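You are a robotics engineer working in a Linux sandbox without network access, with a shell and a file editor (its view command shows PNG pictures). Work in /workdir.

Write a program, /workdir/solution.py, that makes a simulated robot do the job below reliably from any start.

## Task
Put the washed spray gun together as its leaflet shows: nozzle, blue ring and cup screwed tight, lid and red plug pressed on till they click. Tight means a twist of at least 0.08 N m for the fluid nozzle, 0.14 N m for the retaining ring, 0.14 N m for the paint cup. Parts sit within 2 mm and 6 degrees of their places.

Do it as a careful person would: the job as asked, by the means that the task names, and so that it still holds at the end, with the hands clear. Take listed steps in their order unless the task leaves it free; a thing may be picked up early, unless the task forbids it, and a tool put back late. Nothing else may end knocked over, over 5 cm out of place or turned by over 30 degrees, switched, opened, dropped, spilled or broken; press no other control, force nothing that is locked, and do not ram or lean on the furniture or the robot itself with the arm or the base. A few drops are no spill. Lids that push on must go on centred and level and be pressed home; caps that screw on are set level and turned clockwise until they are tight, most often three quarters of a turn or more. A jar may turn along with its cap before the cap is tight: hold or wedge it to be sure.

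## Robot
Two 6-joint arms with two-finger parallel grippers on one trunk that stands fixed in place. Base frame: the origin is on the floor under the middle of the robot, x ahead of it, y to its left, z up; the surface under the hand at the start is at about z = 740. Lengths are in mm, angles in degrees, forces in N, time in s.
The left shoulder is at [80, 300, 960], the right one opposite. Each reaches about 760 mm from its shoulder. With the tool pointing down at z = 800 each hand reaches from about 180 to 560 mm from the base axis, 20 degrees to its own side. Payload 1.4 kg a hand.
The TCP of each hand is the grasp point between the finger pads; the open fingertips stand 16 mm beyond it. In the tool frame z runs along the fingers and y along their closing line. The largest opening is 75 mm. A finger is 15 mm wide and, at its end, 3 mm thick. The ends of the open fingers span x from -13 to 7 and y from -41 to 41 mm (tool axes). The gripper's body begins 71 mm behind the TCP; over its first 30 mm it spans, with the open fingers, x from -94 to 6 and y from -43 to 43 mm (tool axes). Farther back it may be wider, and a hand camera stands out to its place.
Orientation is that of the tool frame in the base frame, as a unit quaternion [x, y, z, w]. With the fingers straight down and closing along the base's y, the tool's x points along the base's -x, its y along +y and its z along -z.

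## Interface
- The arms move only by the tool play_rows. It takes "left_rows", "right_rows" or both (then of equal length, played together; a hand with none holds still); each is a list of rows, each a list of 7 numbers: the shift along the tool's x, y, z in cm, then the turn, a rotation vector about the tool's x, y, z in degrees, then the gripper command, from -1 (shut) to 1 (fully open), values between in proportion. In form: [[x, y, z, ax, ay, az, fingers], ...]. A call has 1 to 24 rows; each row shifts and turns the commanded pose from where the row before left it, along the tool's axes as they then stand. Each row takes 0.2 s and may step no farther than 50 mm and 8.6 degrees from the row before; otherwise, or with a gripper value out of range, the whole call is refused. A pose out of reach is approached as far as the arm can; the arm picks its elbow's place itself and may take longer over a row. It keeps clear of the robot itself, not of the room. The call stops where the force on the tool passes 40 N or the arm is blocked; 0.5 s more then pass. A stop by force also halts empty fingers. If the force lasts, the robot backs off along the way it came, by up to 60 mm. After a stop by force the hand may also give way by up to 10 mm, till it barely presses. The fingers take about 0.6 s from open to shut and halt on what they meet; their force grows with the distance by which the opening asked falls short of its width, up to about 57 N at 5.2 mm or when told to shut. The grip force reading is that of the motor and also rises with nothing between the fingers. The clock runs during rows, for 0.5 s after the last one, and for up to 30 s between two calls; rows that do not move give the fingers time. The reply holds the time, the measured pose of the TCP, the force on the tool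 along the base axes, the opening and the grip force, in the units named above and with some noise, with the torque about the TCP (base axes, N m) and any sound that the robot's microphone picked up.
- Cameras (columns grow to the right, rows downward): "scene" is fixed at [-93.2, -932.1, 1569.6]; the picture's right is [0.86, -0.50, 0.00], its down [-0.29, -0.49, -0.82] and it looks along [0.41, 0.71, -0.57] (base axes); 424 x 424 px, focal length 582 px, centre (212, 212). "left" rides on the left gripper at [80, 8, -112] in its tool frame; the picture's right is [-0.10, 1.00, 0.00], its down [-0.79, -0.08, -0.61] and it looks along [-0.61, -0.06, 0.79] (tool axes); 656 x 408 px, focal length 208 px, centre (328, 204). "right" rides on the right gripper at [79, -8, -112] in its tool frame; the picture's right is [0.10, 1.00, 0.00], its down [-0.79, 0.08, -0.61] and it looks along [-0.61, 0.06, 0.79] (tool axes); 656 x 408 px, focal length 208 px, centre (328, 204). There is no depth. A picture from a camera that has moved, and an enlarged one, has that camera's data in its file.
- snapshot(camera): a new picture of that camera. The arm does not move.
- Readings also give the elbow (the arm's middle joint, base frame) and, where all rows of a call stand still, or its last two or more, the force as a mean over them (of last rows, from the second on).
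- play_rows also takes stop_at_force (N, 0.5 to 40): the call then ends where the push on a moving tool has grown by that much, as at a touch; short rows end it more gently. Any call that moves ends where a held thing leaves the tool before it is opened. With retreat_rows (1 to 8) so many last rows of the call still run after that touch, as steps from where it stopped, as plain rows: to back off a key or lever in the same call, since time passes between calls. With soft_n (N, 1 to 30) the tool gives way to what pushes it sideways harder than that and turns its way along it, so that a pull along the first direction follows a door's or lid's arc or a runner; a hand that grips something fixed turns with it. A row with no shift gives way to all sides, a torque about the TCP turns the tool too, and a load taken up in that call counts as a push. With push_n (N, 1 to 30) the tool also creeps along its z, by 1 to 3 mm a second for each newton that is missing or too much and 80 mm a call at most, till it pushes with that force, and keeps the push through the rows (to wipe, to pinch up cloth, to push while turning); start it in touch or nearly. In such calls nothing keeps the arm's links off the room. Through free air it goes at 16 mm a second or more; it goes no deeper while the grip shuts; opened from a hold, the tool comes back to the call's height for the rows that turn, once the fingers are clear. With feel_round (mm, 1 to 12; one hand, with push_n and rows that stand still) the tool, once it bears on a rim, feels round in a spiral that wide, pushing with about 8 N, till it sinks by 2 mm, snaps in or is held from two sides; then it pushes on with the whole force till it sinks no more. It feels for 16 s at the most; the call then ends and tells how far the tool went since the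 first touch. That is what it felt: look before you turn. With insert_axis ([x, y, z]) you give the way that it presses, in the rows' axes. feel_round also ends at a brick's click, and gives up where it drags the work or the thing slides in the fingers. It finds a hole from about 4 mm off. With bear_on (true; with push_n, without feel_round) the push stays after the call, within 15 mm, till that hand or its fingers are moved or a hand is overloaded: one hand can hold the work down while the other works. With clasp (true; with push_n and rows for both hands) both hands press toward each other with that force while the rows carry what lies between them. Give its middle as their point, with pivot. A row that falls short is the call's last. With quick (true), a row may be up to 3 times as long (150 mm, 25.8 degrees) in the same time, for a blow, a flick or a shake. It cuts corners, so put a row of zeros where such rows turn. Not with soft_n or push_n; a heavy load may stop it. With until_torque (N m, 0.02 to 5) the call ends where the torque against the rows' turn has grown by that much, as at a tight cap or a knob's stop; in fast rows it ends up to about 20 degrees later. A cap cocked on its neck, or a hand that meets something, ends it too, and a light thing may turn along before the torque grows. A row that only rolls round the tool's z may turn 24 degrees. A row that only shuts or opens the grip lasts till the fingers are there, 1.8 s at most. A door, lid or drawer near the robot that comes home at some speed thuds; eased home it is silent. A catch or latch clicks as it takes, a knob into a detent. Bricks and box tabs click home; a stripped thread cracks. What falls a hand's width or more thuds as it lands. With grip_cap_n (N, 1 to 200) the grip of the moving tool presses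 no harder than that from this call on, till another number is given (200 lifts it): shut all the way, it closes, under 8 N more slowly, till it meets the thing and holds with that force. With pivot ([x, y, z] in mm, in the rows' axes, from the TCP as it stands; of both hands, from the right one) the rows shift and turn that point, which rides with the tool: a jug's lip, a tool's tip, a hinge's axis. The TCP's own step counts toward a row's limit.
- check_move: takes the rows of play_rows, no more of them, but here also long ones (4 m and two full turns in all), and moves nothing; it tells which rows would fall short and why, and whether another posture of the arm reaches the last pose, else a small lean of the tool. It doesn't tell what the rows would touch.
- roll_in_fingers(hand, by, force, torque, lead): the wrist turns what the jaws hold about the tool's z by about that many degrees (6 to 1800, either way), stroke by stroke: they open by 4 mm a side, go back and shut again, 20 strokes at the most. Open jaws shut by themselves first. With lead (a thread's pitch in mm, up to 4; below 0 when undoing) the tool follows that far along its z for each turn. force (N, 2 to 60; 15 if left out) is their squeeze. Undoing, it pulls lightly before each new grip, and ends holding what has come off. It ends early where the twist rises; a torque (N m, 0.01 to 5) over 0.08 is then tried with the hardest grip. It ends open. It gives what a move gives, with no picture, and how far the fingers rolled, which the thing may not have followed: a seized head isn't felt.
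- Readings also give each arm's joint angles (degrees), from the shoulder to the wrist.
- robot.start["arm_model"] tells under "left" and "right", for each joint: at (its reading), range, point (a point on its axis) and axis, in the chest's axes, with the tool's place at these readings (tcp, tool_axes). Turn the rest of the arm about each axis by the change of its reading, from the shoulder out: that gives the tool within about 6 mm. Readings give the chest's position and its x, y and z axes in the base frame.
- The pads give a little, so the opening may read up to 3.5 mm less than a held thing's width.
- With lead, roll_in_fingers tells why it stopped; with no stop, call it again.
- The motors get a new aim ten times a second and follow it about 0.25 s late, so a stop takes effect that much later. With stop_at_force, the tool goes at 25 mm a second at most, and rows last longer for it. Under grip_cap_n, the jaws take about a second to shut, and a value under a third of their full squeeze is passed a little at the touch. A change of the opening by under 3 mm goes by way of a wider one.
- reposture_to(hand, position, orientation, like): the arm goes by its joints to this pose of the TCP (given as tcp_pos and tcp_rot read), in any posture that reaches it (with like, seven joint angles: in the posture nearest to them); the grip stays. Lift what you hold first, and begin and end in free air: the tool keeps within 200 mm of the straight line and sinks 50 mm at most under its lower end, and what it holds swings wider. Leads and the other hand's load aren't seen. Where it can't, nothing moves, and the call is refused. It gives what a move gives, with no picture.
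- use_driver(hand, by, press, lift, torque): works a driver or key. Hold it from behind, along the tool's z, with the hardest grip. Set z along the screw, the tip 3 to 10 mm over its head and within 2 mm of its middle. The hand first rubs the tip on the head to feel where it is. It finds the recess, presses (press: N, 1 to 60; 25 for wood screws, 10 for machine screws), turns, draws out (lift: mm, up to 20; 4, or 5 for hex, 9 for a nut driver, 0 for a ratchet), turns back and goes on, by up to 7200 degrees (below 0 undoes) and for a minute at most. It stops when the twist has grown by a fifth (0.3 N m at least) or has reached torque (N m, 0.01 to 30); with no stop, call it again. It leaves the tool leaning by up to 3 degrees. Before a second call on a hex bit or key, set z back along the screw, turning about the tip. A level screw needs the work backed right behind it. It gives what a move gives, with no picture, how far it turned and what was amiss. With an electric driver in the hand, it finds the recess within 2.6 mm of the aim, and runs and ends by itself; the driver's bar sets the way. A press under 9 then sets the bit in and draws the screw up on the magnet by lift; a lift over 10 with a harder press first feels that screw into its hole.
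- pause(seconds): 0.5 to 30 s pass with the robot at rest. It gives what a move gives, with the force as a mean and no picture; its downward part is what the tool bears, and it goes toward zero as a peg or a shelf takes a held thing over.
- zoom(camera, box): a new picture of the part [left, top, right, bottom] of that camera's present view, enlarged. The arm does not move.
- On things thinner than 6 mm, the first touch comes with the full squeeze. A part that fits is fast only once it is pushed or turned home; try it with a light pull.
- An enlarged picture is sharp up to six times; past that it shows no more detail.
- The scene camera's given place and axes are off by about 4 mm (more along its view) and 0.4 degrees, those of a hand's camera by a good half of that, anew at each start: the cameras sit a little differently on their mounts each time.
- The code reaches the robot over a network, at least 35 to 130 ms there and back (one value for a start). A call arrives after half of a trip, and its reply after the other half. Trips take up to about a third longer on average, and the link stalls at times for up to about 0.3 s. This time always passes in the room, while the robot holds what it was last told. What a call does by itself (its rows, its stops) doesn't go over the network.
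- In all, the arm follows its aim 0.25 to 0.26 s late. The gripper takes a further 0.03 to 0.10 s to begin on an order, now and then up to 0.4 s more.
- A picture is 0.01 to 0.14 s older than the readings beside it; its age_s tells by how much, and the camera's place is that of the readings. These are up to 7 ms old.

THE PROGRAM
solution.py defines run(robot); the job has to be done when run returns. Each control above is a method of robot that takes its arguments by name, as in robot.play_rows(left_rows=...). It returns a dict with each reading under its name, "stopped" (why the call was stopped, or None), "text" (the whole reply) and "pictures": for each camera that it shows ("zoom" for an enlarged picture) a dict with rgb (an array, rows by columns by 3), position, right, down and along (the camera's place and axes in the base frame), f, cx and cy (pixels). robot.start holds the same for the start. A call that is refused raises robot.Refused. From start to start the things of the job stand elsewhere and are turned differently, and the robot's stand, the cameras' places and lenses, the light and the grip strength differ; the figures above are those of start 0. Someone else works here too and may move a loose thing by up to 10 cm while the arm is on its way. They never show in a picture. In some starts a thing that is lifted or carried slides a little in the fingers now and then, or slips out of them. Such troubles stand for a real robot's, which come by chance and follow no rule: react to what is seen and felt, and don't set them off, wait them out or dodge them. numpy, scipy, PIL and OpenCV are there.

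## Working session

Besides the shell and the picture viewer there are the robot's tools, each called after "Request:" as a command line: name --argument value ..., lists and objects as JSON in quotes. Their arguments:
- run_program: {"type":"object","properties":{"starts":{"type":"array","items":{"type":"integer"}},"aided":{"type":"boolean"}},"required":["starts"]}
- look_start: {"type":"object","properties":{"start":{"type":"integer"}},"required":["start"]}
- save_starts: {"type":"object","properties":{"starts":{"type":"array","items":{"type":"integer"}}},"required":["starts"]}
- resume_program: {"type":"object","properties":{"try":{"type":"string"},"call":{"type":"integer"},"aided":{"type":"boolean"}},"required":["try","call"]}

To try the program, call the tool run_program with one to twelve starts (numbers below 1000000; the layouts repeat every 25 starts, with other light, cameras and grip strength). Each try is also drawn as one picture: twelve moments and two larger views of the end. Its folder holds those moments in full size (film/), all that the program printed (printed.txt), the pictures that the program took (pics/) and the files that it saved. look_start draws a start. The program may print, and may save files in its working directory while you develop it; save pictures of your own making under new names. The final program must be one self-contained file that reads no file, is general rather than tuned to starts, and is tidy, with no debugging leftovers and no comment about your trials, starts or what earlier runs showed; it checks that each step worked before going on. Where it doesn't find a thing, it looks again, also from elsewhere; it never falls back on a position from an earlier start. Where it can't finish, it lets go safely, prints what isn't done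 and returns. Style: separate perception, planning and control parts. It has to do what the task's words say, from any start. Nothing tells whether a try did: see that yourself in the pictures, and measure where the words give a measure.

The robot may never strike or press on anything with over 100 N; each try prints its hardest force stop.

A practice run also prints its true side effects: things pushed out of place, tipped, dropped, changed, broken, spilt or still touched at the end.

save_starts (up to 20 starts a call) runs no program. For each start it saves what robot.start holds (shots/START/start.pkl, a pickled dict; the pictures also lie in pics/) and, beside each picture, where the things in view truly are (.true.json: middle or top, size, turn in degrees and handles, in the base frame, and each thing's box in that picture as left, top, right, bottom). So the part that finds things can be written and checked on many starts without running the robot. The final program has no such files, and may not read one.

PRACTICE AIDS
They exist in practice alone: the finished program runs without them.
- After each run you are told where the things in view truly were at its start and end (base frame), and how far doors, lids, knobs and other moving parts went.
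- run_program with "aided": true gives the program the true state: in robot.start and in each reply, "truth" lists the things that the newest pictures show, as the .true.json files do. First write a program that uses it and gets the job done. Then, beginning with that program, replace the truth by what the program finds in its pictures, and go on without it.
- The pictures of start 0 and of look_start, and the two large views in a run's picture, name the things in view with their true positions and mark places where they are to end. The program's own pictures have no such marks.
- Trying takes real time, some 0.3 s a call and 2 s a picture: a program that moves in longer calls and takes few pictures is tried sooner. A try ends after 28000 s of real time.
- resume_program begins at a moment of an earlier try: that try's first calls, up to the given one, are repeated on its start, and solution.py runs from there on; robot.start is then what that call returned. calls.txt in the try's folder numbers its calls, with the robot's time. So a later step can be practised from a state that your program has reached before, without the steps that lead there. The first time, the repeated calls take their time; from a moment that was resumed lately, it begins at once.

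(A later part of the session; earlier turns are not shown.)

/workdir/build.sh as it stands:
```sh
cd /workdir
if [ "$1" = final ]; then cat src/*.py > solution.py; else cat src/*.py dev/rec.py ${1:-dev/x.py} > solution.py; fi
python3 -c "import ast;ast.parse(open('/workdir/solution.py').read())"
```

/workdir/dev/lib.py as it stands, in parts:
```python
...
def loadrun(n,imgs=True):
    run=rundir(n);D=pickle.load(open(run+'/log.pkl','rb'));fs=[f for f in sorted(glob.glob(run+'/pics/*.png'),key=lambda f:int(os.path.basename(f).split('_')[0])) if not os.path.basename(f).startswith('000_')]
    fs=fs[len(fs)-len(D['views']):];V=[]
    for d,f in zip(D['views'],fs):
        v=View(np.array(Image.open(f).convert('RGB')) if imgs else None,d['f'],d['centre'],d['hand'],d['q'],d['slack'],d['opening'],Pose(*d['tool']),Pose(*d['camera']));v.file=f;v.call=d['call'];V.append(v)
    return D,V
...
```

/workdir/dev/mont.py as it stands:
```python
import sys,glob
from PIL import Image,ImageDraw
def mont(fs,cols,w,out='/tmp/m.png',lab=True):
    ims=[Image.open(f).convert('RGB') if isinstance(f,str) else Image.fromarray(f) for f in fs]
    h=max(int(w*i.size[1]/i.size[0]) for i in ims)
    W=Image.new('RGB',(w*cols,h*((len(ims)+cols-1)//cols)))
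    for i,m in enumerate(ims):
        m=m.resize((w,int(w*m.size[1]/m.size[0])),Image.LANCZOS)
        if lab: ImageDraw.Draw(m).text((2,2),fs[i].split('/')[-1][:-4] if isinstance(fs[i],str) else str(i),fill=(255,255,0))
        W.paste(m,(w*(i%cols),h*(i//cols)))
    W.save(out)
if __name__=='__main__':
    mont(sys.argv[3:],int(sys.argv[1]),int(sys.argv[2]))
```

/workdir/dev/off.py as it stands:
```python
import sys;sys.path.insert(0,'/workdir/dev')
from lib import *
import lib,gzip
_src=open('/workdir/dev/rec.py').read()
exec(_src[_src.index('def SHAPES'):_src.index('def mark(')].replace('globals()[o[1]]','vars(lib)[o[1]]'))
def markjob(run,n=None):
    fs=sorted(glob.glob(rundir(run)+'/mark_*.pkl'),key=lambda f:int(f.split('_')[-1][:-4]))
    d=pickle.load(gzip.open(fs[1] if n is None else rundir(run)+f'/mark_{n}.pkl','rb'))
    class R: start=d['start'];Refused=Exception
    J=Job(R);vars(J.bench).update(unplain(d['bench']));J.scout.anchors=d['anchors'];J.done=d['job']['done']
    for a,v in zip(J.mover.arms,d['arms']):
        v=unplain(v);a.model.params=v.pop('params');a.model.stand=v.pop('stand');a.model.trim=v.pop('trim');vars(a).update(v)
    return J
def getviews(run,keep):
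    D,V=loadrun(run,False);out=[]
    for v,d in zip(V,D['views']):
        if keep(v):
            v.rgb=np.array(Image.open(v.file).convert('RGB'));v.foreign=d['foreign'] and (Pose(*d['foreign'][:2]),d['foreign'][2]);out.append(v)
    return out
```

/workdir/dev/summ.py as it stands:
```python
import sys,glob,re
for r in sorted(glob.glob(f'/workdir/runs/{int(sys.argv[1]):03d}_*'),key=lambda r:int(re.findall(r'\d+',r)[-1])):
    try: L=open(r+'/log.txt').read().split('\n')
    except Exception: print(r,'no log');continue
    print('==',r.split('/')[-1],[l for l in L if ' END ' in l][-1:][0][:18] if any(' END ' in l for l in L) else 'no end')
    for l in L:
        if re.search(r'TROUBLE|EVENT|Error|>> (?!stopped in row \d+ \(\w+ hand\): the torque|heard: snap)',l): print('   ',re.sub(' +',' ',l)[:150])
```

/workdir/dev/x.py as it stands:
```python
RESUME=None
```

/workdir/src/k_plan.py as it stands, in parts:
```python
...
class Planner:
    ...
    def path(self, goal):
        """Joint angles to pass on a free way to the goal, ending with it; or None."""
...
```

```bash
cd /workdir && grep -v -E "aim_camera|anchor" runs/041_start76/log.txt | awk '$1>=720 && $1<1060' | grep -E "cup|way_to" | cut -c1-200 | head -48; grep -v -E "aim_camera|anchor" runs/041_start76/log.txt | grep -A22 "MOUNT air cap" | cut -c1-220
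```

```text
 740 == mark cup call 740 t None cpu 137
 740 MOUNT cup 0
 794    spot_part: cup left guess [455.7  414.96 742.74] -> NONE (Fit(cup[446.72 426.32 742.61] y0.0 t1.1 s0.30 n295) c0.90) TRUE 442 -348 730 y-19 t90
 794    spot_part: cup left guess [455.7  414.96 734.74] -> NONE (Fit(cup[459.95 427.81 734.63] y0.0 t0.0 s0.26 n380) c0.90) TRUE 442 -348 730 y-19 t90
 796    spot_part: cup left guess [455.7  414.96 742.74] -> NONE (Fit(cup[452.39 407.62 743.21] y0.0 t1.2 s0.35 n325) c0.90) TRUE 442 -348 730 y-19 t90
 796    spot_part: cup left guess [455.7  414.96 734.74] -> NONE (Fit(cup[461.06 405.92 734.92] y0.0 t0.0 s0.31 n405) c0.90) TRUE 442 -348 730 y-19 t90
 796    spot_fallen: cup [455.7  414.96 734.74] None TRUE 442 -348 730 y-19 t90
 797    spot_part: cup left guess [583.29 361.09 742.74] -> NONE (Fit(cup[555.8  370.86 743.38] y-0.0 t0.4 s0.32 n335) c0.30) TRUE 442 -348 730 y-19 t90
 797    spot_part: cup left guess [583.29 361.09 734.74] -> NONE (Fit(cup[562.05 369.34 734.99] y-0.0 t0.0 s0.25 n506) c0.30) TRUE 442 -348 730 y-19 t90
 799    spot_part: cup left guess [583.29 361.09 742.74] -> NONE (Fit(cup[565.06 369.46 742.83] y0.0 t0.5 s0.27 n357) c0.30) TRUE 442 -348 730 y-19 t90
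 799    spot_part: cup left guess [583.29 361.09 734.74] -> NONE (Fit(cup[576.3  370.21 735.04] y-0.0 t0.0 s0.28 n459) c0.30) TRUE 442 -348 730 y-19 t90
 799    spot_fallen: cup [583.29 361.09 734.74] None TRUE 442 -348 730 y-19 t90
 801    spot_part: cup left guess [486.55 296.19 742.74] -> NONE (Fit(cup[461.1  283.72 743.09] y0.0 t0.8 s0.31 n438) c0.30) TRUE 442 -348 730 y-19 t90
 801    spot_part: cup left guess [486.55 296.19 734.74] -> NONE (Fit(cup[467.24 311.04 734.85] y-0.0 t0.0 s0.27 n527) c0.30) TRUE 442 -348 730 y-19 t90
 803    spot_part: cup left guess [486.55 296.19 742.74] -> NONE (Fit(cup[462.84 309.64 742.71] y-0.0 t0.4 s0.33 n483) c0.30) TRUE 442 -348 730 y-19 t90
 803    spot_part: cup left guess [486.55 296.19 734.74] -> NONE (Fit(cup[470.64 304.97 734.27] y-0.0 t0.0 s0.29 n551) c0.30) TRUE 442 -348 730 y-19 t90
 803    spot_fallen: cup [486.55 296.19 734.74] None TRUE 442 -348 730 y-19 t90
 805    spot_part: cup left guess [697.41 354.18 742.74] -> NONE (Fit(cup[696.16 337.41 742.5 ] y-0.0 t0.7 s0.31 n479) c0.26) TRUE 442 -348 730 y-19 t90
 805    spot_part: cup left guess [697.41 354.18 734.74] -> NONE (Fit(cup[714.57 328.91 735.04] y-0.0 t0.0 s0.32 n539) c0.26) TRUE 442 -348 730 y-19 t90
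 807    spot_part: cup left guess [697.41 354.18 742.74] -> NONE (Fit(cup[690.34 363.81 742.72] y0.0 t0.8 s0.34 n479) c0.26) TRUE 442 -348 730 y-19 t90
 807    spot_part: cup left guess [697.41 354.18 734.74] -> NONE (Fit(cup[703.53 371.72 735.7 ] y-0.0 t0.0 s0.34 n540) c0.26) TRUE 442 -348 730 y-19 t90
 807    spot_fallen: cup [697.41 354.18 734.74] None TRUE 442 -348 730 y-19 t90
 814  !! TROUBLE cup it is not to be seen
 820  relate: cup [ -2.54  -1.32 -19.46] tilt [2.24 0.22] moved [ -2.54  -1.32 -10.86] s0.39 n1001 TRUE 442 -348 730 y-19 t90
 820 == mark cup call 820 t None cpu 165
 820 MOUNT cup 1
 874    spot_part: cup left guess [454.38 416.5  742.74] -> NONE (Fit(cup[447.72 424.74 742.94] y-0.0 t0.4 s0.30 n299) c0.91) TRUE 442 -348 730 y-19 t90
 874    spot_part: cup left guess [454.38 416.5  734.74] -> NONE (Fit(cup[455.93 427.41 734.86] y0.0 t0.0 s0.29 n402) c0.91) TRUE 442 -348 730 y-19 t90
 876    spot_part: cup left guess [454.38 416.5  742.74] -> NONE (Fit(cup[450.43 408.16 742.34] y-0.0 t1.2 s0.35 n323) c0.91) TRUE 442 -348 730 y-19 t90
 876    spot_part: cup left guess [454.38 416.5  734.74] -> NONE (Fit(cup[458.28 406.09 734.81] y0.0 t0.0 s0.32 n406) c0.91) TRUE 442 -348 730 y-19 t90
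 876    spot_fallen: cup [454.38 416.5  734.74] None TRUE 442 -348 730 y-19 t90
 878    spot_part: cup left guess [485.71 296.9  742.74] -> NONE (Fit(cup[467.65 313.87 742.51] y-0.0 t0.9 s0.28 n384) c0.22) TRUE 442 -348 730 y-19 t90
 878    spot_part: cup left guess [485.71 296.9  734.74] -> NONE (Fit(cup[467.82 311.6  734.81] y-0.0 t0.0 s0.28 n525) c0.22) TRUE 442 -348 730 y-19 t90
 880    spot_part: cup left guess [485.71 296.9  742.74] -> NONE (Fit(cup[470.51 303.89 742.17] y0.0 t0.4 s0.40 n398) c0.22) TRUE 442 -348 730 y-19 t90
 880    spot_part: cup left guess [485.71 296.9  734.74] -> NONE (Fit(cup[472.7  303.32 734.57] y0.0 t0.0 s0.31 n549) c0.22) TRUE 442 -348 730 y-19 t90
 880    spot_fallen: cup [485.71 296.9  734.74] None TRUE 442 -348 730 y-19 t90
 883    spot_part: cup right guess [ 329.22 -313.5   742.74] -> NONE (Fit(cup[ 326.08 -328.1   741.98] y-0.0 t1.5 s0.27 n505) c0.26) TRUE 442 -348 730 y-19 t90
 883    spot_part: cup right guess [ 329.22 -313.5   734.74] -> NONE (Fit(cup[ 334.16 -332.91  734.01] y-0.0 t0.0 s0.23 n525) c0.26) TRUE 442 -348 730 y-19 t90
 885    spot_part: cup right guess [ 329.22 -313.5   742.74] -> NONE (Fit(cup[ 321.97 -306.01  742.25] y-0.0 t0.9 s0.31 n466) c0.26) TRUE 442 -348 730 y-19 t90
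 885    spot_part: cup right guess [ 329.22 -313.5   734.74] -> NONE (Fit(cup[ 328.87 -310.61  735.3 ] y-0.0 t0.0 s0.32 n514) c0.26) TRUE 442 -348 730 y-19 t90
 885    spot_fallen: cup [ 329.22 -313.5   734.74] None TRUE 442 -348 730 y-19 t90
 888    spot_part: cup left guess [583.6  362.72 742.74] -> NONE (Fit(cup[564.14 370.35 742.29] y0.0 t0.7 s0.30 n363) c0.63) TRUE 442 -348 730 y-19 t90
 888    spot_part: cup left guess [583.6  362.72 734.74] -> NONE (Fit(cup[574.42 372.43 734.03] y0.0 t0.0 s0.31 n484) c0.63) TRUE 442 -348 730 y-19 t90
 890    spot_part: cup left guess [583.6  362.72 742.74] -> NONE (Fit(cup[576.24 380.36 743.12] y-0.0 t1.5 s0.28 n350) c0.63) TRUE 442 -348 730 y-19 t90
 890    spot_part: cup left guess [583.6  362.72 734.74] -> NONE (Fit(cup[588.86 372.06 734.81] y-0.0 t0.0 s0.25 n445) c0.63) TRUE 442 -348 730 y-19 t90
 890    spot_fallen: cup [583.6  362.72 734.74] None TRUE 442 -348 730 y-19 t90
 897  !! TROUBLE cup it is not to be seen
 903  relate: cup [ -2.75   0.2  -18.79] tilt [ 3.53 -0.18] moved [ -2.75   0.2  -10.19] s0.37 n1008 TRUE 442 -348 730 y-19 t90
 481 MOUNT air cap 0
 481  all_in_place [548.03  47.39 751.57]
 484   spot_part: ring left guess [602.02 230.6  733.08] -> [-1.02 -0.36 -0.22] y0 s0.72 n452 c0.85 TRUE 605 232 740 y-81 t0
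 485   spot_part: air cap left guess [548.03  47.39 751.57] -> [-0.94 -1.48 -2.26] y85 s0.85 n433 c0.79 TRUE 535 51 729 y86 t96
 485  way_to_gun: None
 485  way_to_gun: [right Grasp(air cap[318.59  12.68 751.57] y-133.3 t96.1 take -48 lean -6 open 40.6 lift [ 0.    0.   43.79] put -10 span [-30.  10.])]
 485  way_to_move: [left Grasp(air cap[548.03  47.39 751.57] y83.9 t96.1 take 79 lean -30 open 46.3 lift [ 0.    0.   40.84] put 0 span []) P[325.91  -3.68 759.27]]
 485  pick left Grasp(air cap[548.03  47.39 751.57] y83.9 t96.1 take 79 lean -30 open 46.3 lift [ 0.    0.   40.84] put 0 span [])
 488   spot_part: air cap left guess [548.03  47.39 751.57] -> [ 0.06 -1.37 -1.  ] y86 s0.81 n299 c0.83 TRUE 535 51 729 y86 t96
 493   spot_part: air cap left guess [548.1   46.02 750.58] -> [-0.21  0.02 -0.85] y85 s0.79 n298 c0.83 TRUE 535 51 729 y86 t96
 496   take: op34.2 F[-4.5 -0.1  0. ]
 498  pick: None [  61.68  108.8  -109.07] tilt [-56.09  10.16] line 4.5 F[ 1.  -0.4 -2.8] T-0.02 op34.2 TRUE 536 50 788 y84 t92
 498  lay_down P[325.91  -3.68 759.27]
 513  lay_down: None  F[ 0.  -0.8 -2.4] T0.03 op45.8 TRUE 336 -2 729 y-131 t98
 516  spot_part: air cap right guess [341.86 -12.62 734.74] -> NONE (Fit(air cap[327.84   1.63 735.25] y120.8 t0.0 s0.25 n401) c0.83) TRUE 336 -2 729 y-131 t98
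 518  spot_part: air cap right guess [341.86 -12.62 734.74] -> NONE (Fit(air cap[328.46   2.42 735.12] y133.7 t0.0 s0.33 n405) c0.83) TRUE 336 -2 729 y-131 t98
 518  spot_fallen: air cap [341.86 -12.62 734.74] Fit(air cap[320.54  11.69 751.98] y-131.5 t97.3 s0.71 n366.5) h-49 TRUE 336 -2 729 y-131 t98
 518  way_to_gun: [right Grasp(air cap[320.54  11.69 751.98] y-131.5 t97.3 take -49 lean -7 open 40.6 lift [ 0.    0.   43.22] put -10 span [-30.  10.])]
 518  pick right Grasp(air cap[320.54  11.69 751.98] y-131.5 t97.3 take -49 lean -7 open 40.6 lift [ 0.    0.   43.22] put -10 span [-30.  10.])
 521   spot_part: air cap right guess [320.54  11.69 751.98] -> [-0.17  0.32 -0.24] y-131 s0.70 n358 c0.76 TRUE 336 -2 729 y-131 t98
 525   spot_part: air cap right guess [320.37  12.   751.74] -> [0.68 0.09 0.08] y-131 s0.81 n341 c0.76 TRUE 336 -2 729 y-131 t98
 527   take: op27.5 F[3.2 2.2 2. ]
 529  pick: None [-147.96   72.01 -104.25] tilt [ 37.25 -42.88] line 41.0 F[ 3.   2.  -2.6] T0.02 op27.5 TRUE 337 0 788 y-135 t94
```

```bash
cd /workdir && cat dev/shots.py; python3 - <<'E'
import sys;sys.path.insert(0,'/workdir/dev')
from off import *
import glob
ims=[Image.open(f'runs/041_start75/shot{n:04d}.jpg') for n in (372,376,382,453,455)]
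D,V=loadrun('41_76',False)
v=[v for v in V if 741<v.call<793 and v.hand=='right'][8]
ims.append(Image.open(v.file).rotate(180))
W=Image.new('RGB',(656*2,408*3))
for i,im in enumerate(ims): W.paste(im.resize((656,408)),(656*(i%2),408*(i//2)))
W.save('/tmp/m.png')
E
```

```text
import sys,glob;sys.path.insert(0,'/workdir/dev')
from mont import mont
n=sys.argv[1].split('_');run=glob.glob(f'/workdir/runs/{int(n[0]):03d}_'+(f'start{n[1]}' if len(n)>1 else '*'))[0]
want=[]
for x in sys.argv[2].split(','):
    a=x.split('-');want+=range(int(a[0]),int(a[-1])+1)
fs=[f for c in want for f in glob.glob(run+f'/shot{c:04d}.jpg')];a=[int(x) for x in sys.argv[3:]]+[None]*2
mont(fs,a[0] or 4,a[1] or 400,lab=False);print(len(fs))
```

View /tmp/m.png

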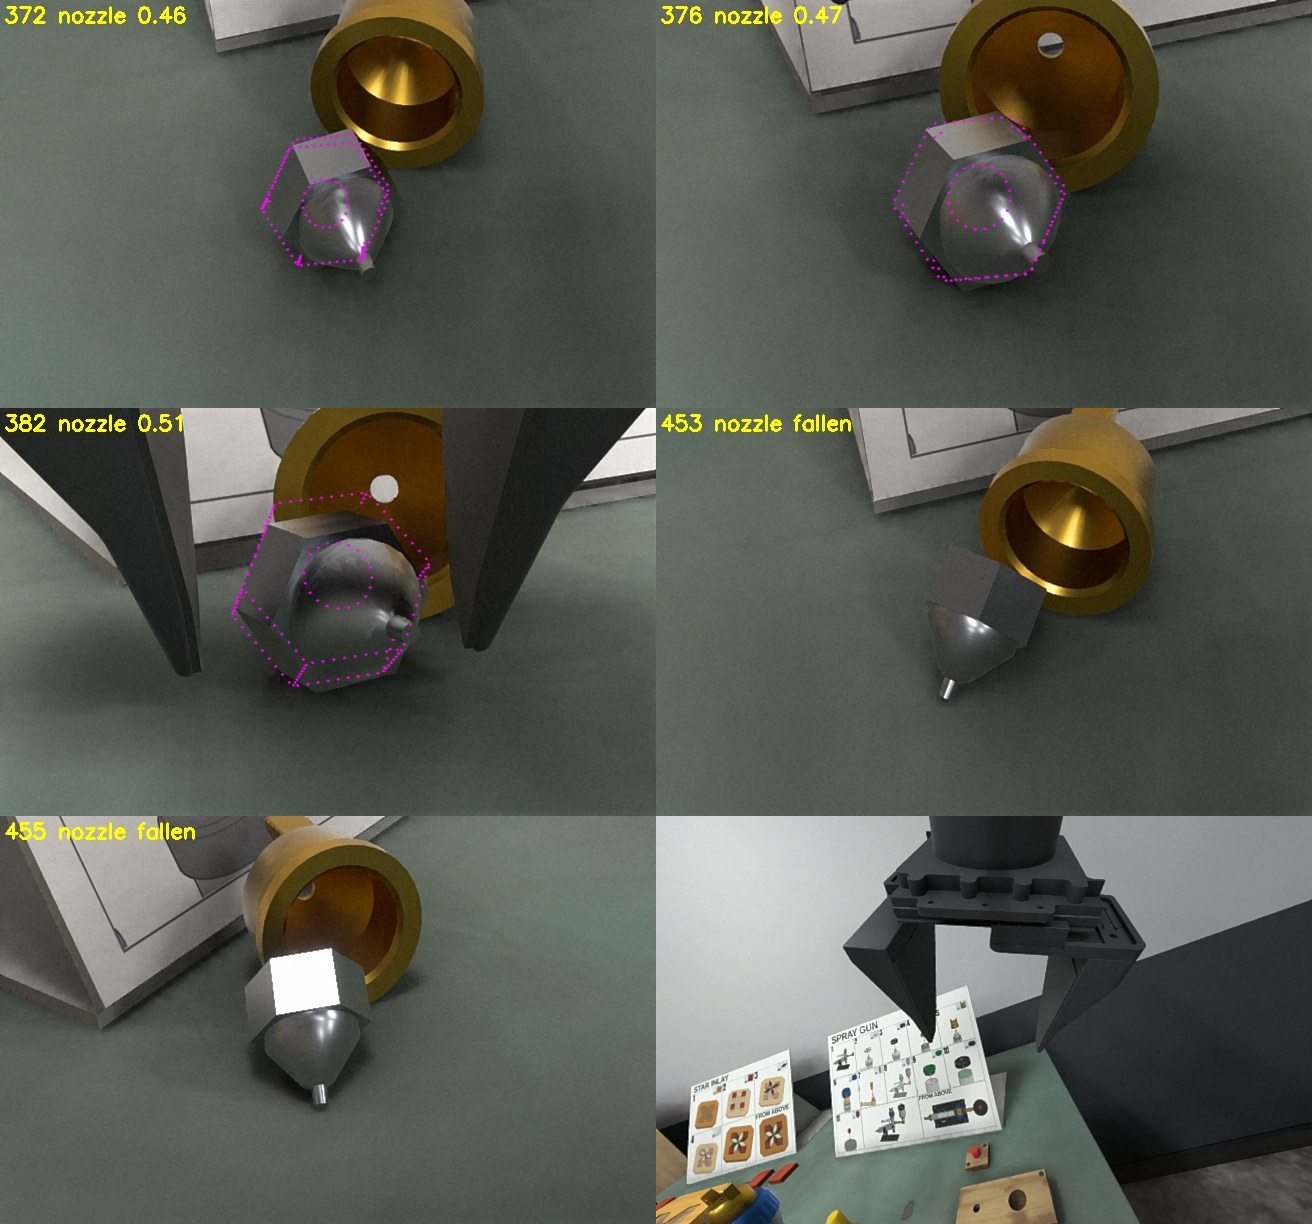

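```bash
cd /workdir && sh build.sh && rm -rf runs/00[2-9]_* runs/01*_* runs/02[0-9]_* runs/03[0-3]_* runs/038_*; df -h . | tail -1
```

```text
/dev/vda        252G  4.5G   77G   6% /
```

Request:
run_program --starts '[12,13,14,15,16,17,18]'

```text
start 12: the program ran to its end; ended at 1172 s after 741 calls; force stops 0; side effects: none; picture: runs/042_start12/film.png
truly, at the start (base frame, mm): head gasket middle [455.0, 142.0, 758.0], turned -90.0 degrees; air baffle middle [383.0, 98.0, 744.0], turned -129.0 degrees; air cap middle [654.0, 73.0, 757.0], turned -104.0 degrees; stick filter middle [535.0, -235.0, 765.0], turned -90.0 degrees; paint strainer middle [366.0, -197.0, 750.0], turned -84.0 degrees; fluid nozzle middle [630.0, 214.0, 751.0], turned -72.0 degrees; retaining ring middle [547.0, 158.0, 752.0], turned -116.0 degrees; paint cup middle [535.0, -290.0, 790.0], turned -90.0 degrees; cup lid middle [381.0, -333.0, 751.0], turned -66.0 degrees; vent plug middle [620.0, -225.0, 755.0], turned -90.0 degrees; holly diamond middle [500.0, 300.0, 746.0], turned -7.0 degrees; walnut diamond middle [495.0, 370.0, 746.0], turned 5.0 degrees; walnut diamond middle [610.0, 300.0, 746.0], turned 3.0 degrees; holly diamond middle [605.0, 370.0, 746.0], turned -4.0 degrees; candle stand top middle [590.0, 545.0, 753.0], turned -90.0 degrees; padauk square middle [705.0, 295.0, 746.0], turned -95.0 degrees
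truly, at the end (base frame, mm): air cap middle [475.0, -60.0, 930.0], turned -90.0 degrees; fluid nozzle middle [475.0, -60.0, 925.0], turned -132.0 degrees; retaining ring middle [475.0, -60.0, 908.0], turned -136.0 degrees; paint cup middle [475.0, -145.0, 898.0], turned -70.0 degrees; cup lid middle [475.0, -145.0, 946.0], turned -39.0 degrees; vent plug middle [475.0, -145.0, 960.0], turned -77.0 degrees; walnut diamond middle [495.0, 370.0, 746.0], turned 5.0 degrees; holly diamond middle [500.0, 300.0, 746.0], turned -7.0 degrees; holly diamond middle [605.0, 370.0, 746.0], turned -4.0 degrees; walnut diamond middle [610.0, 300.0, 746.0], turned 3.0 degrees; candle stand top middle [590.0, 545.0, 753.0], turned -90.0 degrees
done 10

start 13: the program ran to its end; ended at 1162 s after 710 calls; force stops 0; side effects: none; picture: runs/042_start13/film.png
truly, at the start (base frame, mm): head gasket middle [455.0, 142.0, 758.0], turned -90.0 degrees; air baffle middle [346.0, 89.0, 744.0], turned -70.0 degrees; air cap middle [560.0, 63.0, 757.0], turned -111.0 degrees; stick filter middle [535.0, -235.0, 765.0], turned -90.0 degrees; paint strainer middle [366.0, -110.0, 750.0], turned -66.0 degrees; fluid nozzle middle [514.0, 220.0, 751.0], turned -75.0 degrees; retaining ring middle [653.0, 147.0, 752.0], turned -126.0 degrees; paint cup middle [535.0, -290.0, 790.0], turned -90.0 degrees; cup lid middle [368.0, -300.0, 751.0], turned -82.0 degrees; vent plug middle [620.0, -225.0, 755.0], turned -90.0 degrees; holly diamond middle [500.0, 300.0, 746.0], turned -7.0 degrees; walnut diamond middle [495.0, 370.0, 746.0], turned 5.0 degrees; walnut diamond middle [610.0, 300.0, 746.0], turned 3.0 degrees; holly diamond middle [605.0, 370.0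, 746.0], turned -4.0 degrees; padauk square middle [705.0, 295.0, 746.0], turned -95.0 degrees; candle stand top middle [590.0, 545.0, 753.0], turned -90.0 degrees
truly, at the end (base frame, mm): air cap middle [476.0, -60.0, 930.0], turned -90.0 degrees; fluid nozzle middle [475.0, -60.0, 925.0], turned -131.0 degrees; retaining ring middle [475.0, -60.0, 908.0], turned -151.0 degrees; paint cup middle [475.0, -145.0, 898.0], turned -70.0 degrees; cup lid middle [475.0, -145.0, 946.0], turned -58.0 degrees; vent plug middle [475.0, -145.0, 960.0], turned -82.0 degrees; walnut diamond middle [495.0, 370.0, 746.0], turned 5.0 degrees; holly diamond middle [500.0, 300.0, 746.0], turned -7.0 degrees; holly diamond middle [605.0, 370.0, 746.0], turned -4.0 degrees; walnut diamond middle [610.0, 300.0, 746.0], turned 3.0 degrees; candle stand top middle [590.0, 545.0, 753.0], turned -90.0 degrees
done 10

start 14: the program ran to its end; ended at 1263 s after 767 calls; force stops 0; side effects: none; picture: runs/042_start14/film.png
truly, at the start (base frame, mm): head gasket middle [455.0, 142.0, 758.0], turned -90.0 degrees; air baffle middle [534.0, 179.0, 744.0], turned -94.0 degrees; air cap middle [549.0, 121.0, 757.0], turned -82.0 degrees; stick filter middle [535.0, -235.0, 765.0], turned -90.0 degrees; paint strainer middle [413.0, -143.0, 750.0], turned -75.0 degrees; fluid nozzle middle [610.0, 91.0, 751.0], turned -111.0 degrees; retaining ring middle [656.0, 182.0, 752.0], turned -113.0 degrees; paint cup middle [535.0, -290.0, 790.0], turned -90.0 degrees; cup lid middle [332.0, -279.0, 751.0], turned -91.0 degrees; vent plug middle [620.0, -225.0, 755.0], turned -90.0 degrees; holly diamond middle [500.0, 300.0, 746.0], turned -7.0 degrees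; walnut diamond middle [495.0, 370.0, 746.0], turned 5.0 degrees; walnut diamond middle [610.0, 300.0, 746.0], turned 3.0 degrees; holly diamond middle [605.0, 370.0, 746.0], turned -4.0 degrees; padauk square middle [705.0, 295.0, 746.0], turned -95.0 degrees; candle stand top middle [590.0, 545.0, 753.0], turned -90.0 degrees
truly, at the end (base frame, mm): head gasket middle [475.0, -60.0, 902.0], turned -110.0 degrees; air baffle middle [475.0, -60.0, 908.0], turned -113.0 degrees; air cap middle [475.0, -60.0, 930.0], turned -90.0 degrees; fluid nozzle middle [475.0, -60.0, 925.0], turned -131.0 degrees; retaining ring middle [475.0, -60.0, 908.0], turned -143.0 degrees; paint cup middle [475.0, -145.0, 898.0], turned -85.0 degrees; cup lid middle [475.0, -145.0, 946.0], turned -76.0 degrees; vent plug middle [475.0, -145.0, 960.0], turned -78.0 degrees; walnut diamond middle [495.0, 370.0, 746.0], turned 5.0 degrees; holly diamond middle [500.0, 300.0, 746.0], turned -7.0 degrees; holly diamond middle [605.0, 370.0, 746.0], turned -4.0 degrees; walnut diamond middle [610.0, 300.0, 746.0], turned 3.0 degrees; candle stand top middle [590.0, 545.0, 753.0], turned -90.0 degrees
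done 10

start 15: the program ran to its end; ended at 1637 s after 999 calls; force stops 0; side effects: none; picture: runs/042_start15/film.png
truly, at the start (base frame, mm): head gasket middle [455.0, 42.0, 758.0], turned -90.0 degrees; air baffle middle [347.0, 137.0, 744.0], turned -88.0 degrees; air cap middle [599.0, -61.0, 757.0], turned -76.0 degrees; stick filter middle [535.0, -335.0, 765.0], turned -90.0 degrees; paint strainer middle [553.0, -249.0, 750.0], turned -89.0 degrees; fluid nozzle middle [528.0, 124.0, 751.0], turned -106.0 degrees; retaining ring middle [630.0, 4.0, 752.0], turned -105.0 degrees; paint cup middle [535.0, -390.0, 790.0], turned -90.0 degrees; cup lid middle [443.0, -449.0, 751.0], turned -55.0 degrees; vent plug middle [620.0, -325.0, 755.0], turned -90.0 degrees; walnut diamond middle [495.0, 270.0, 746.0], turned 5.0 degrees; holly diamond middle [500.0, 200.0, 746.0], turned -7.0 degrees; holly diamond middle [605.0, 270.0, 746.0], turned -4.0 degrees; walnut diamond middle [610.0, 200.0, 746.0], turned 3.0 degrees; candle stand top middle [590.0, 445.0, 753.0], turned -90.0 degrees; padauk square middle [705.0, 273.0, 746.0], turned -88.0 degrees
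truly, at the end (base frame, mm): air cap middle [474.0, -160.0, 930.0], turned -91.0 degrees; paint strainer middle [553.0, -249.0, 750.0], turned -90.0 degrees; retaining ring middle [475.0, -160.0, 908.0], turned -135.0 degrees; paint cup middle [475.0, -245.0, 899.0], turned -85.0 degrees; cup lid middle [443.0, -449.0, 751.0], turned -55.0 degrees; vent plug middle [620.0, -325.0, 755.0], turned -90.0 degrees; walnut diamond middle [495.0, 270.0, 746.0], turned 5.0 degrees; holly diamond middle [500.0, 200.0, 746.0], turned -7.0 degrees; candle stand top middle [590.0, 445.0, 753.0], turned -90.0 degrees; holly diamond middle [605.0, 270.0, 746.0], turned -4.0 degrees; walnut diamond middle [610.0, 200.0, 746.0], turned 3.0 degrees; holly diamond middle [500.0, 625.0, 746.0], turned -7.0 degrees
Could not fit the strainer: there is no free way
Could not fit the strainer: there is no free way
Could not get clear: there is no free way
Could not fit the strainer: there is no free way
Could not fit the strainer: there is no free way
Could not fit the strainer: there is no free way
Could not fit the strainer: there is no free way
Could not fit the strainer: there is no free way
Could not fit the strainer: there is no free way
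Not fitted: strainer, lid, plug
done 7

start 16: the program ran to its end; ended at 1232 s after 734 calls; force stops 0; side effects: none; picture: runs/042_start16/film.png
truly, at the start (base frame, mm): head gasket middle [455.0, 142.0, 758.0], turned -90.0 degrees; air baffle middle [364.0, 201.0, 744.0], turned -54.0 degrees; air cap middle [396.0, 107.0, 757.0], turned -64.0 degrees; stick filter middle [535.0, -235.0, 765.0], turned -90.0 degrees; paint strainer middle [396.0, -158.0, 750.0], turned -107.0 degrees; fluid nozzle middle [545.0, 205.0, 751.0], turned -69.0 degrees; retaining ring middle [543.0, 126.0, 752.0], turned -63.0 degrees; paint cup middle [535.0, -290.0, 790.0], turned -90.0 degrees; cup lid middle [363.0, -279.0, 751.0], turned -117.0 degrees; vent plug middle [620.0, -225.0, 755.0], turned -90.0 degrees; holly diamond middle [500.0, 300.0, 746.0], turned -7.0 degrees; walnut diamond middle [495.0, 370.0, 746.0], turned 5.0 degrees; walnut diamond middle [610.0, 300.0, 746.0], turned 3.0 degrees; holly diamond middle [605.0, 370.0, 746.0], turned -4.0 degrees; padauk square middle [705.0, 295.0, 746.0], turned -95.0 degrees; candle stand top middle [590.0, 545.0, 753.0], turned -90.0 degrees
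truly, at the end (base frame, mm): head gasket middle [475.0, -60.0, 902.0], turned -110.0 degrees; air cap middle [475.0, -60.0, 930.0], turned -90.0 degrees; fluid nozzle middle [475.0, -60.0, 925.0], turned -71.0 degrees; retaining ring middle [475.0, -60.0, 908.0], turned -74.0 degrees; paint cup middle [475.0, -145.0, 898.0], turned -85.0 degrees; cup lid middle [475.0, -145.0, 946.0], turned -101.0 degrees; vent plug middle [475.0, -145.0, 960.0], turned -83.0 degrees; walnut diamond middle [495.0, 370.0, 746.0], turned 5.0 degrees; holly diamond middle [500.0, 300.0, 746.0], turned -7.0 degrees; holly diamond middle [605.0, 370.0, 746.0], turned -4.0 degrees; walnut diamond middle [610.0, 300.0, 746.0], turned 3.0 degrees; candle stand top middle [590.0, 545.0, 753.0], turned -90.0 degrees
done 10

start 17: the program ran to its end; ended at 1141 s after 705 calls; force stops 0; side effects: none; picture: runs/042_start17/film.png
truly, at the start (base frame, mm): head gasket middle [455.0, 142.0, 758.0], turned -90.0 degrees; air baffle middle [460.0, 213.0, 744.0], turned -80.0 degrees; air cap middle [400.0, 107.0, 757.0], turned -124.0 degrees; stick filter middle [535.0, -235.0, 765.0], turned -90.0 degrees; paint strainer middle [397.0, -191.0, 750.0], turned -71.0 degrees; fluid nozzle middle [550.0, 177.0, 751.0], turned -55.0 degrees; retaining ring middle [619.0, 112.0, 752.0], turned -122.0 degrees; paint cup middle [535.0, -290.0, 790.0], turned -90.0 degrees; cup lid middle [365.0, -276.0, 751.0], turned -114.0 degrees; vent plug middle [620.0, -225.0, 755.0], turned -90.0 degrees; holly diamond middle [500.0, 300.0, 746.0], turned -7.0 degrees; walnut diamond middle [495.0, 370.0, 746.0], turned 5.0 degrees; walnut diamond middle [610.0, 300.0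, 746.0], turned 3.0 degrees; holly diamond middle [605.0, 370.0, 746.0], turned -4.0 degrees; padauk square middle [705.0, 295.0, 746.0], turned -95.0 degrees; candle stand top middle [590.0, 545.0, 753.0], turned -90.0 degrees
truly, at the end (base frame, mm): head gasket middle [475.0, -60.0, 902.0], turned -108.0 degrees; air baffle middle [475.0, -60.0, 908.0], turned -102.0 degrees; air cap middle [475.0, -60.0, 930.0], turned -90.0 degrees; fluid nozzle middle [475.0, -60.0, 925.0], turned -86.0 degrees; retaining ring middle [475.0, -60.0, 908.0], turned -144.0 degrees; paint cup middle [475.0, -145.0, 898.0], turned -70.0 degrees; cup lid middle [475.0, -145.0, 946.0], turned -97.0 degrees; vent plug middle [475.0, -145.0, 960.0], turned -82.0 degrees; walnut diamond middle [495.0, 370.0, 746.0], turned 5.0 degrees; holly diamond middle [500.0, 300.0, 746.0], turned -7.0 degrees; holly diamond middle [605.0, 370.0, 746.0], turned -4.0 degrees; walnut diamond middle [610.0, 300.0, 746.0], turned 3.0 degrees; candle stand top middle [590.0, 545.0, 753.0], turned -90.0 degrees
done 10

start 18: the program ran to its end; ended at 2024 s after 1158 calls; force stops 0; side effects: none; picture: runs/042_start18/film.png
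truly, at the start (base frame, mm): head gasket middle [455.0, 42.0, 758.0], turned -90.0 degrees; air baffle middle [404.0, 101.0, 744.0], turned -82.0 degrees; air cap middle [605.0, -51.0, 757.0], turned -123.0 degrees; stick filter middle [535.0, -335.0, 765.0], turned -90.0 degrees; paint strainer middle [539.0, -255.0, 750.0], turned -78.0 degrees; fluid nozzle middle [528.0, 125.0, 751.0], turned -117.0 degrees; retaining ring middle [592.0, 24.0, 752.0], turned -84.0 degrees; paint cup middle [535.0, -390.0, 790.0], turned -90.0 degrees; cup lid middle [331.0, -306.0, 751.0], turned -63.0 degrees; vent plug middle [620.0, -325.0, 755.0], turned -90.0 degrees; walnut diamond middle [495.0, 270.0, 746.0], turned 5.0 degrees; holly diamond middle [500.0, 200.0, 746.0], turned -7.0 degrees; holly diamond middle [605.0, 270.0, 746.0], turned -4.0 degrees; walnut diamond middle [610.0, 200.0, 746.0], turned 3.0 degrees; candle stand top middle [590.0, 445.0, 753.0], turned -90.0 degrees; padauk square middle [705.0, 273.0, 746.0], turned -88.0 degrees
truly, at the end (base frame, mm): air cap middle [475.0, -160.0, 930.0], turned -90.0 degrees; paint strainer middle [496.0, -211.0, 754.0], turned 121.0 degrees; retaining ring middle [475.0, -160.0, 908.0], turned -104.0 degrees; paint cup middle [475.0, -245.0, 899.0], turned -86.0 degrees; cup lid middle [331.0, -306.0, 751.0], turned -63.0 degrees; vent plug middle [620.0, -325.0, 755.0], turned -90.0 degrees; walnut diamond middle [495.0, 270.0, 746.0], turned 5.0 degrees; holly diamond middle [500.0, 200.0, 746.0], turned -7.0 degrees; candle stand top middle [590.0, 445.0, 753.0], turned -90.0 degrees; holly diamond middle [605.0, 270.0, 746.0], turned -4.0 degrees; walnut diamond middle [610.0, 200.0, 746.0],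 turned 3.0 degrees; holly diamond middle [500.0, 625.0, 746.0], turned -7.0 degrees
Could not fit the cup: it is not to be seen
Could not fit the cup: it is not to be seen
Could not fit the cup: it is not to be seen
Could not fit the strainer: there is no free way
Could not fit the strainer: there is no free way
Could not get clear: there is no free way
Could not fit the strainer: there is no free way
Could not get clear: there is no free way
Could not fit the strainer: there is no free way
Could not get clear: there is no free way
Could not fit the strainer: there is no free way
Could not get clear: there is no free way
Could not fit the strainer: there is no free way
Could not get clear: there is no free way
Could not fit the strainer: there is no free way
Could not get clear: there is no free way
Could not fit the strainer: there is no free way
Could not put the strainer back: there is no free way
Not fitted: strainer, lid, plug
done 7
```

```bash
cd /workdir; python3 dev/summ.py 42 | grep -v "sank and"
```

```text
== 042_start12  741 END cpu 116 [
== 042_start13  710 END cpu 113 [
== 042_start14  767 END cpu 125 [
== 042_start15  999 END cpu 134 [
     627 !! TROUBLE strainer there is no free way
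     628 !! TROUBLE strainer there is no free way
     702 !! TROUBLE strainer there is no free way
     762 !! TROUBLE strainer there is no free way
     822 !! TROUBLE strainer there is no free way
     878 !! TROUBLE strainer there is no free way
     938 !! TROUBLE strainer there is no free way
     998 !! TROUBLE strainer there is no free way
== 042_start16  734 END cpu 111 [
== 042_start17  705 END cpu 116 [
== 042_start18 1158 END cpu 267 [
     666 !! TROUBLE cup it is not to be seen
     747 !! TROUBLE cup it is not to be seen
     811 >> right hand out of reach, approached as far as the arm can: row 5 (row 5: the arm would meet the robot's body; short by 11.0 mm and 1.0 degrees
     830 !! TROUBLE cup it is not to be seen
    1006 !! TROUBLE strainer there is no free way
    1077 !! TROUBLE strainer there is no free way
    1150 !! TROUBLE strainer there is no free way
    1151 !! TROUBLE strainer there is no free way
    1152 !! TROUBLE strainer there is no free way
    1153 !! TROUBLE strainer there is no free way
    1154 !! TROUBLE strainer there is no free way
    1155 !! TROUBLE strainer there is no free way
    1156 >> heard: thud
```

```bash
cd /workdir && grep -A32 "MOUNT strainer 0" runs/042_start15/log.txt | cut -c1-200; echo; grep -A14 "MOUNT strainer 0" runs/042_start18/log.txt | cut -c1-200; grep -E "cup" runs/042_start18/log.txt | awk '$1<900' | grep -v -E "guess \[... ?\.?[0-9]* +[0-9]" | cut -c1-170 | head -30
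```

```text
 611 MOUNT strainer 0
 611  all_in_place [ 546.52 -249.41  736.35]
 613   aim_camera: right True heading 26 dist 390
 614   spot_part: strainer right guess [ 546.52 -249.41  736.35] -> [ 0.11 -0.15 -0.69] y-0 s0.76 n478 c0.87 
 615   aim_camera: right True heading 37 dist 239
 616   spot_part: plug right guess [ 611.97 -325.61  742.92] -> [ 0.71  0.59 -0.65] y0 s0.86 n221 c0.89 
 616  way_to_gun: [right Grasp(strainer[ 546.52 -249.41  736.35] y-0.0 t0.0 take 36 lean 10 open 62.0 lift [ 0.   0.  32.5] put 8 span [-62.  78.])]
 616  pick right Grasp(strainer[ 546.52 -249.41  736.35] y-0.0 t0.0 take 36 lean 10 open 62.0 lift [ 0.   0.  32.5] put 8 span [-62.  78.])
 619   spot_part: strainer right guess [ 546.52 -249.41  736.35] -> [ 0.2  -2.89 -0.79] y-0 s0.87 n444 c0.83 
 623   spot_part: strainer right guess [ 546.72 -252.3   735.56] -> [-0.15  2.21 -0.68] y-0 s0.87 n454 c0.83 
 625   take: op49.0 F[-6.3 -0.4  0.9]
 627  pick: None [ 77.7   -4.28 -80.55] tilt [ 0.01 -0.  ] F[ 3.8 -0.3 -2.2] T-0.02 op49.0 
 627  bring
 627   !! bring there is no free way
 627  !! TROUBLE strainer there is no free way
 627 recover _ 1
 628 MOUNT strainer 1
 628  bring
 628   !! bring there is no free way
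 628  !! TROUBLE strainer there is no free way
 628 recover _ 2
 629  lay_down P[ 547.15 -250.13  765.83]
 643  lay_down: None  F[-1.9 -0.3 -1.2] T0.02 op62.0 
 645  !! recover there is no free way
 645 == mark strainer call 645 t 1070.0 cpu 93
 645 MOUNT strainer 2
 645  survey 2
 695   find_parts _
 696    aim_camera: right True heading 26 dist 390
 697    spot_part: strainer right guess [ 547.07 -250.51  735.87] -> [-0.06  0.95 -0.53] y-0 s0.77 n478 c0.88 
 698    aim_camera: right True heading 37 dist 239
 699    spot_part: plug right guess [ 614.   -327.    741.87] -> [-1.2   2.33 -0.12] y0 s0.85 n221 c0.90 
 699    spot_part: plug right guess [ 614.   -327.    735.87] -> [0.46 3.64 3.77] y-0 s0.83 n232 c0.90 

1001 MOUNT strainer 0
1001  all_in_place [ 535.3  -253.43  734.97]
1003   aim_camera: right True heading 45 dist 330
1004   spot_part: strainer right guess [ 535.3  -253.43  734.97] -> [ 0.44  1.07 -0.22] y0 s0.65 n477 c0.87 
1005   spot_part: plug right guess [ 616.09 -322.33  742.12] -> [ 0.46  0.06 -0.52] y0 s0.53 n155 c0.90 
1005  way_to_gun: None
1005  way_to_gun: [right Grasp(strainer[330.     0.   736.03] y2.4 t0.0 take 48 lean 30 open 62.0 lift [ 0.   0.  32.5] put 8 span [-62.  78.])]
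1005  way_to_move: [right Grasp(strainer[ 535.3  -253.43  734.97] y0.0 t0.0 take 46 lean 0 open 62.0 lift [ 0.   0.  29.5] put 0 span []) P[331.34   1.49 768.53]]
1005  pick right Grasp(strainer[ 535.3  -253.43  734.97] y0.0 t0.0 take 46 lean 0 open 62.0 lift [ 0.   0.  29.5] put 0 span [])
1006   !! pick there is no free way
1006  !! TROUBLE strainer there is no free way
1006 recover _ 1
1007 == mark strainer call 1007 t 1756.2 cpu 228
1007 MOUNT strainer 1
1007  survey 1
  63   spot_fallen: cup [449.   328.01 736.03] None 
  67   spot_fallen: cup [383.78  92.22 736.03] None 
  71   spot_fallen: cup [486.18 199.91 736.03] None 
  75   spot_fallen: cup [746.   474.82 736.03] None 
 589 == mark cup call 589 t None cpu 117
 589 MOUNT cup 0
 645    spot_fallen: cup [447.7  323.61 736.03] None 
 648    spot_part: cup right guess [ 568.43 -289.06  744.03] -> NONE (Fit(cup[ 555.3  -289.48  744.05] y0.0 t0.6 s0.31 n474) c0.27) 
 648    spot_part: cup right guess [ 568.43 -289.06  736.03] -> NONE (Fit(cup[ 565.73 -288.55  736.45] y-0.0 t0.0 s0.33 n500) c0.27) 
 650    spot_part: cup right guess [ 568.43 -289.06  744.03] -> NONE (Fit(cup[ 553.28 -282.76  745.02] y0.0 t0.2 s0.27 n476) c0.27) 
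 650    spot_part: cup right guess [ 568.43 -289.06  736.03] -> NONE (Fit(cup[ 558.54 -284.63  735.95] y0.0 t0.0 s0.26 n479) c0.27) 
 650    spot_fallen: cup [ 568.43 -289.06  736.03] None 
 655    spot_fallen: cup [485.22 198.55 736.03] None 
 659    spot_fallen: cup [745.09 475.36 736.03] None 
 666  !! TROUBLE cup it is not to be seen
 672  relate: cup [-0.4  -0.25 -8.62] tilt [0.18 0.12] moved [-0.4  -0.25 -0.02] s0.30 n1004 
 672 == mark cup call 672 t None cpu 146
 672 MOUNT cup 1
 728    spot_fallen: cup [485.09 200.32 736.03] None 
 732    spot_fallen: cup [746.   475.05 736.03] None 
 736    spot_fallen: cup [443.   334.69 736.03] None 
 740    spot_fallen: cup [586.02 270.08 736.03] None 
 747  !! TROUBLE cup it is not to be seen
 753  relate: cup [ -3.19  -1.59 -20.02] tilt [ 3.91 -0.34] moved [ -3.19  -1.59 -11.42] s0.38 n966 
 753 == mark cup call 753 t None cpu 174
 753 MOUNT cup 2
 809    spot_fallen: cup [450.96 319.04 736.03] None 
 812    spot_part: cup right guess [ 315.46 -274.03  744.03] -> NONE (Fit(cup[ 334.23 -284.85  745.52] y-0.0 t1.2 s0.33 n503) c0.28) 
 812    spot_part: cup right guess [ 315.46 -274.03  736.03] -> NONE (Fit(cup[ 310.96 -302.19  735.79] y0.0 t0.0 s0.30 n501) c0.28) 
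 814    spot_part: cup right guess [ 315.46 -274.03  744.03] -> NONE (Fit(cup[ 301.2  -280.42  743.24] y-0.0 t0.7 s0.35 n473) c0.28) 
```

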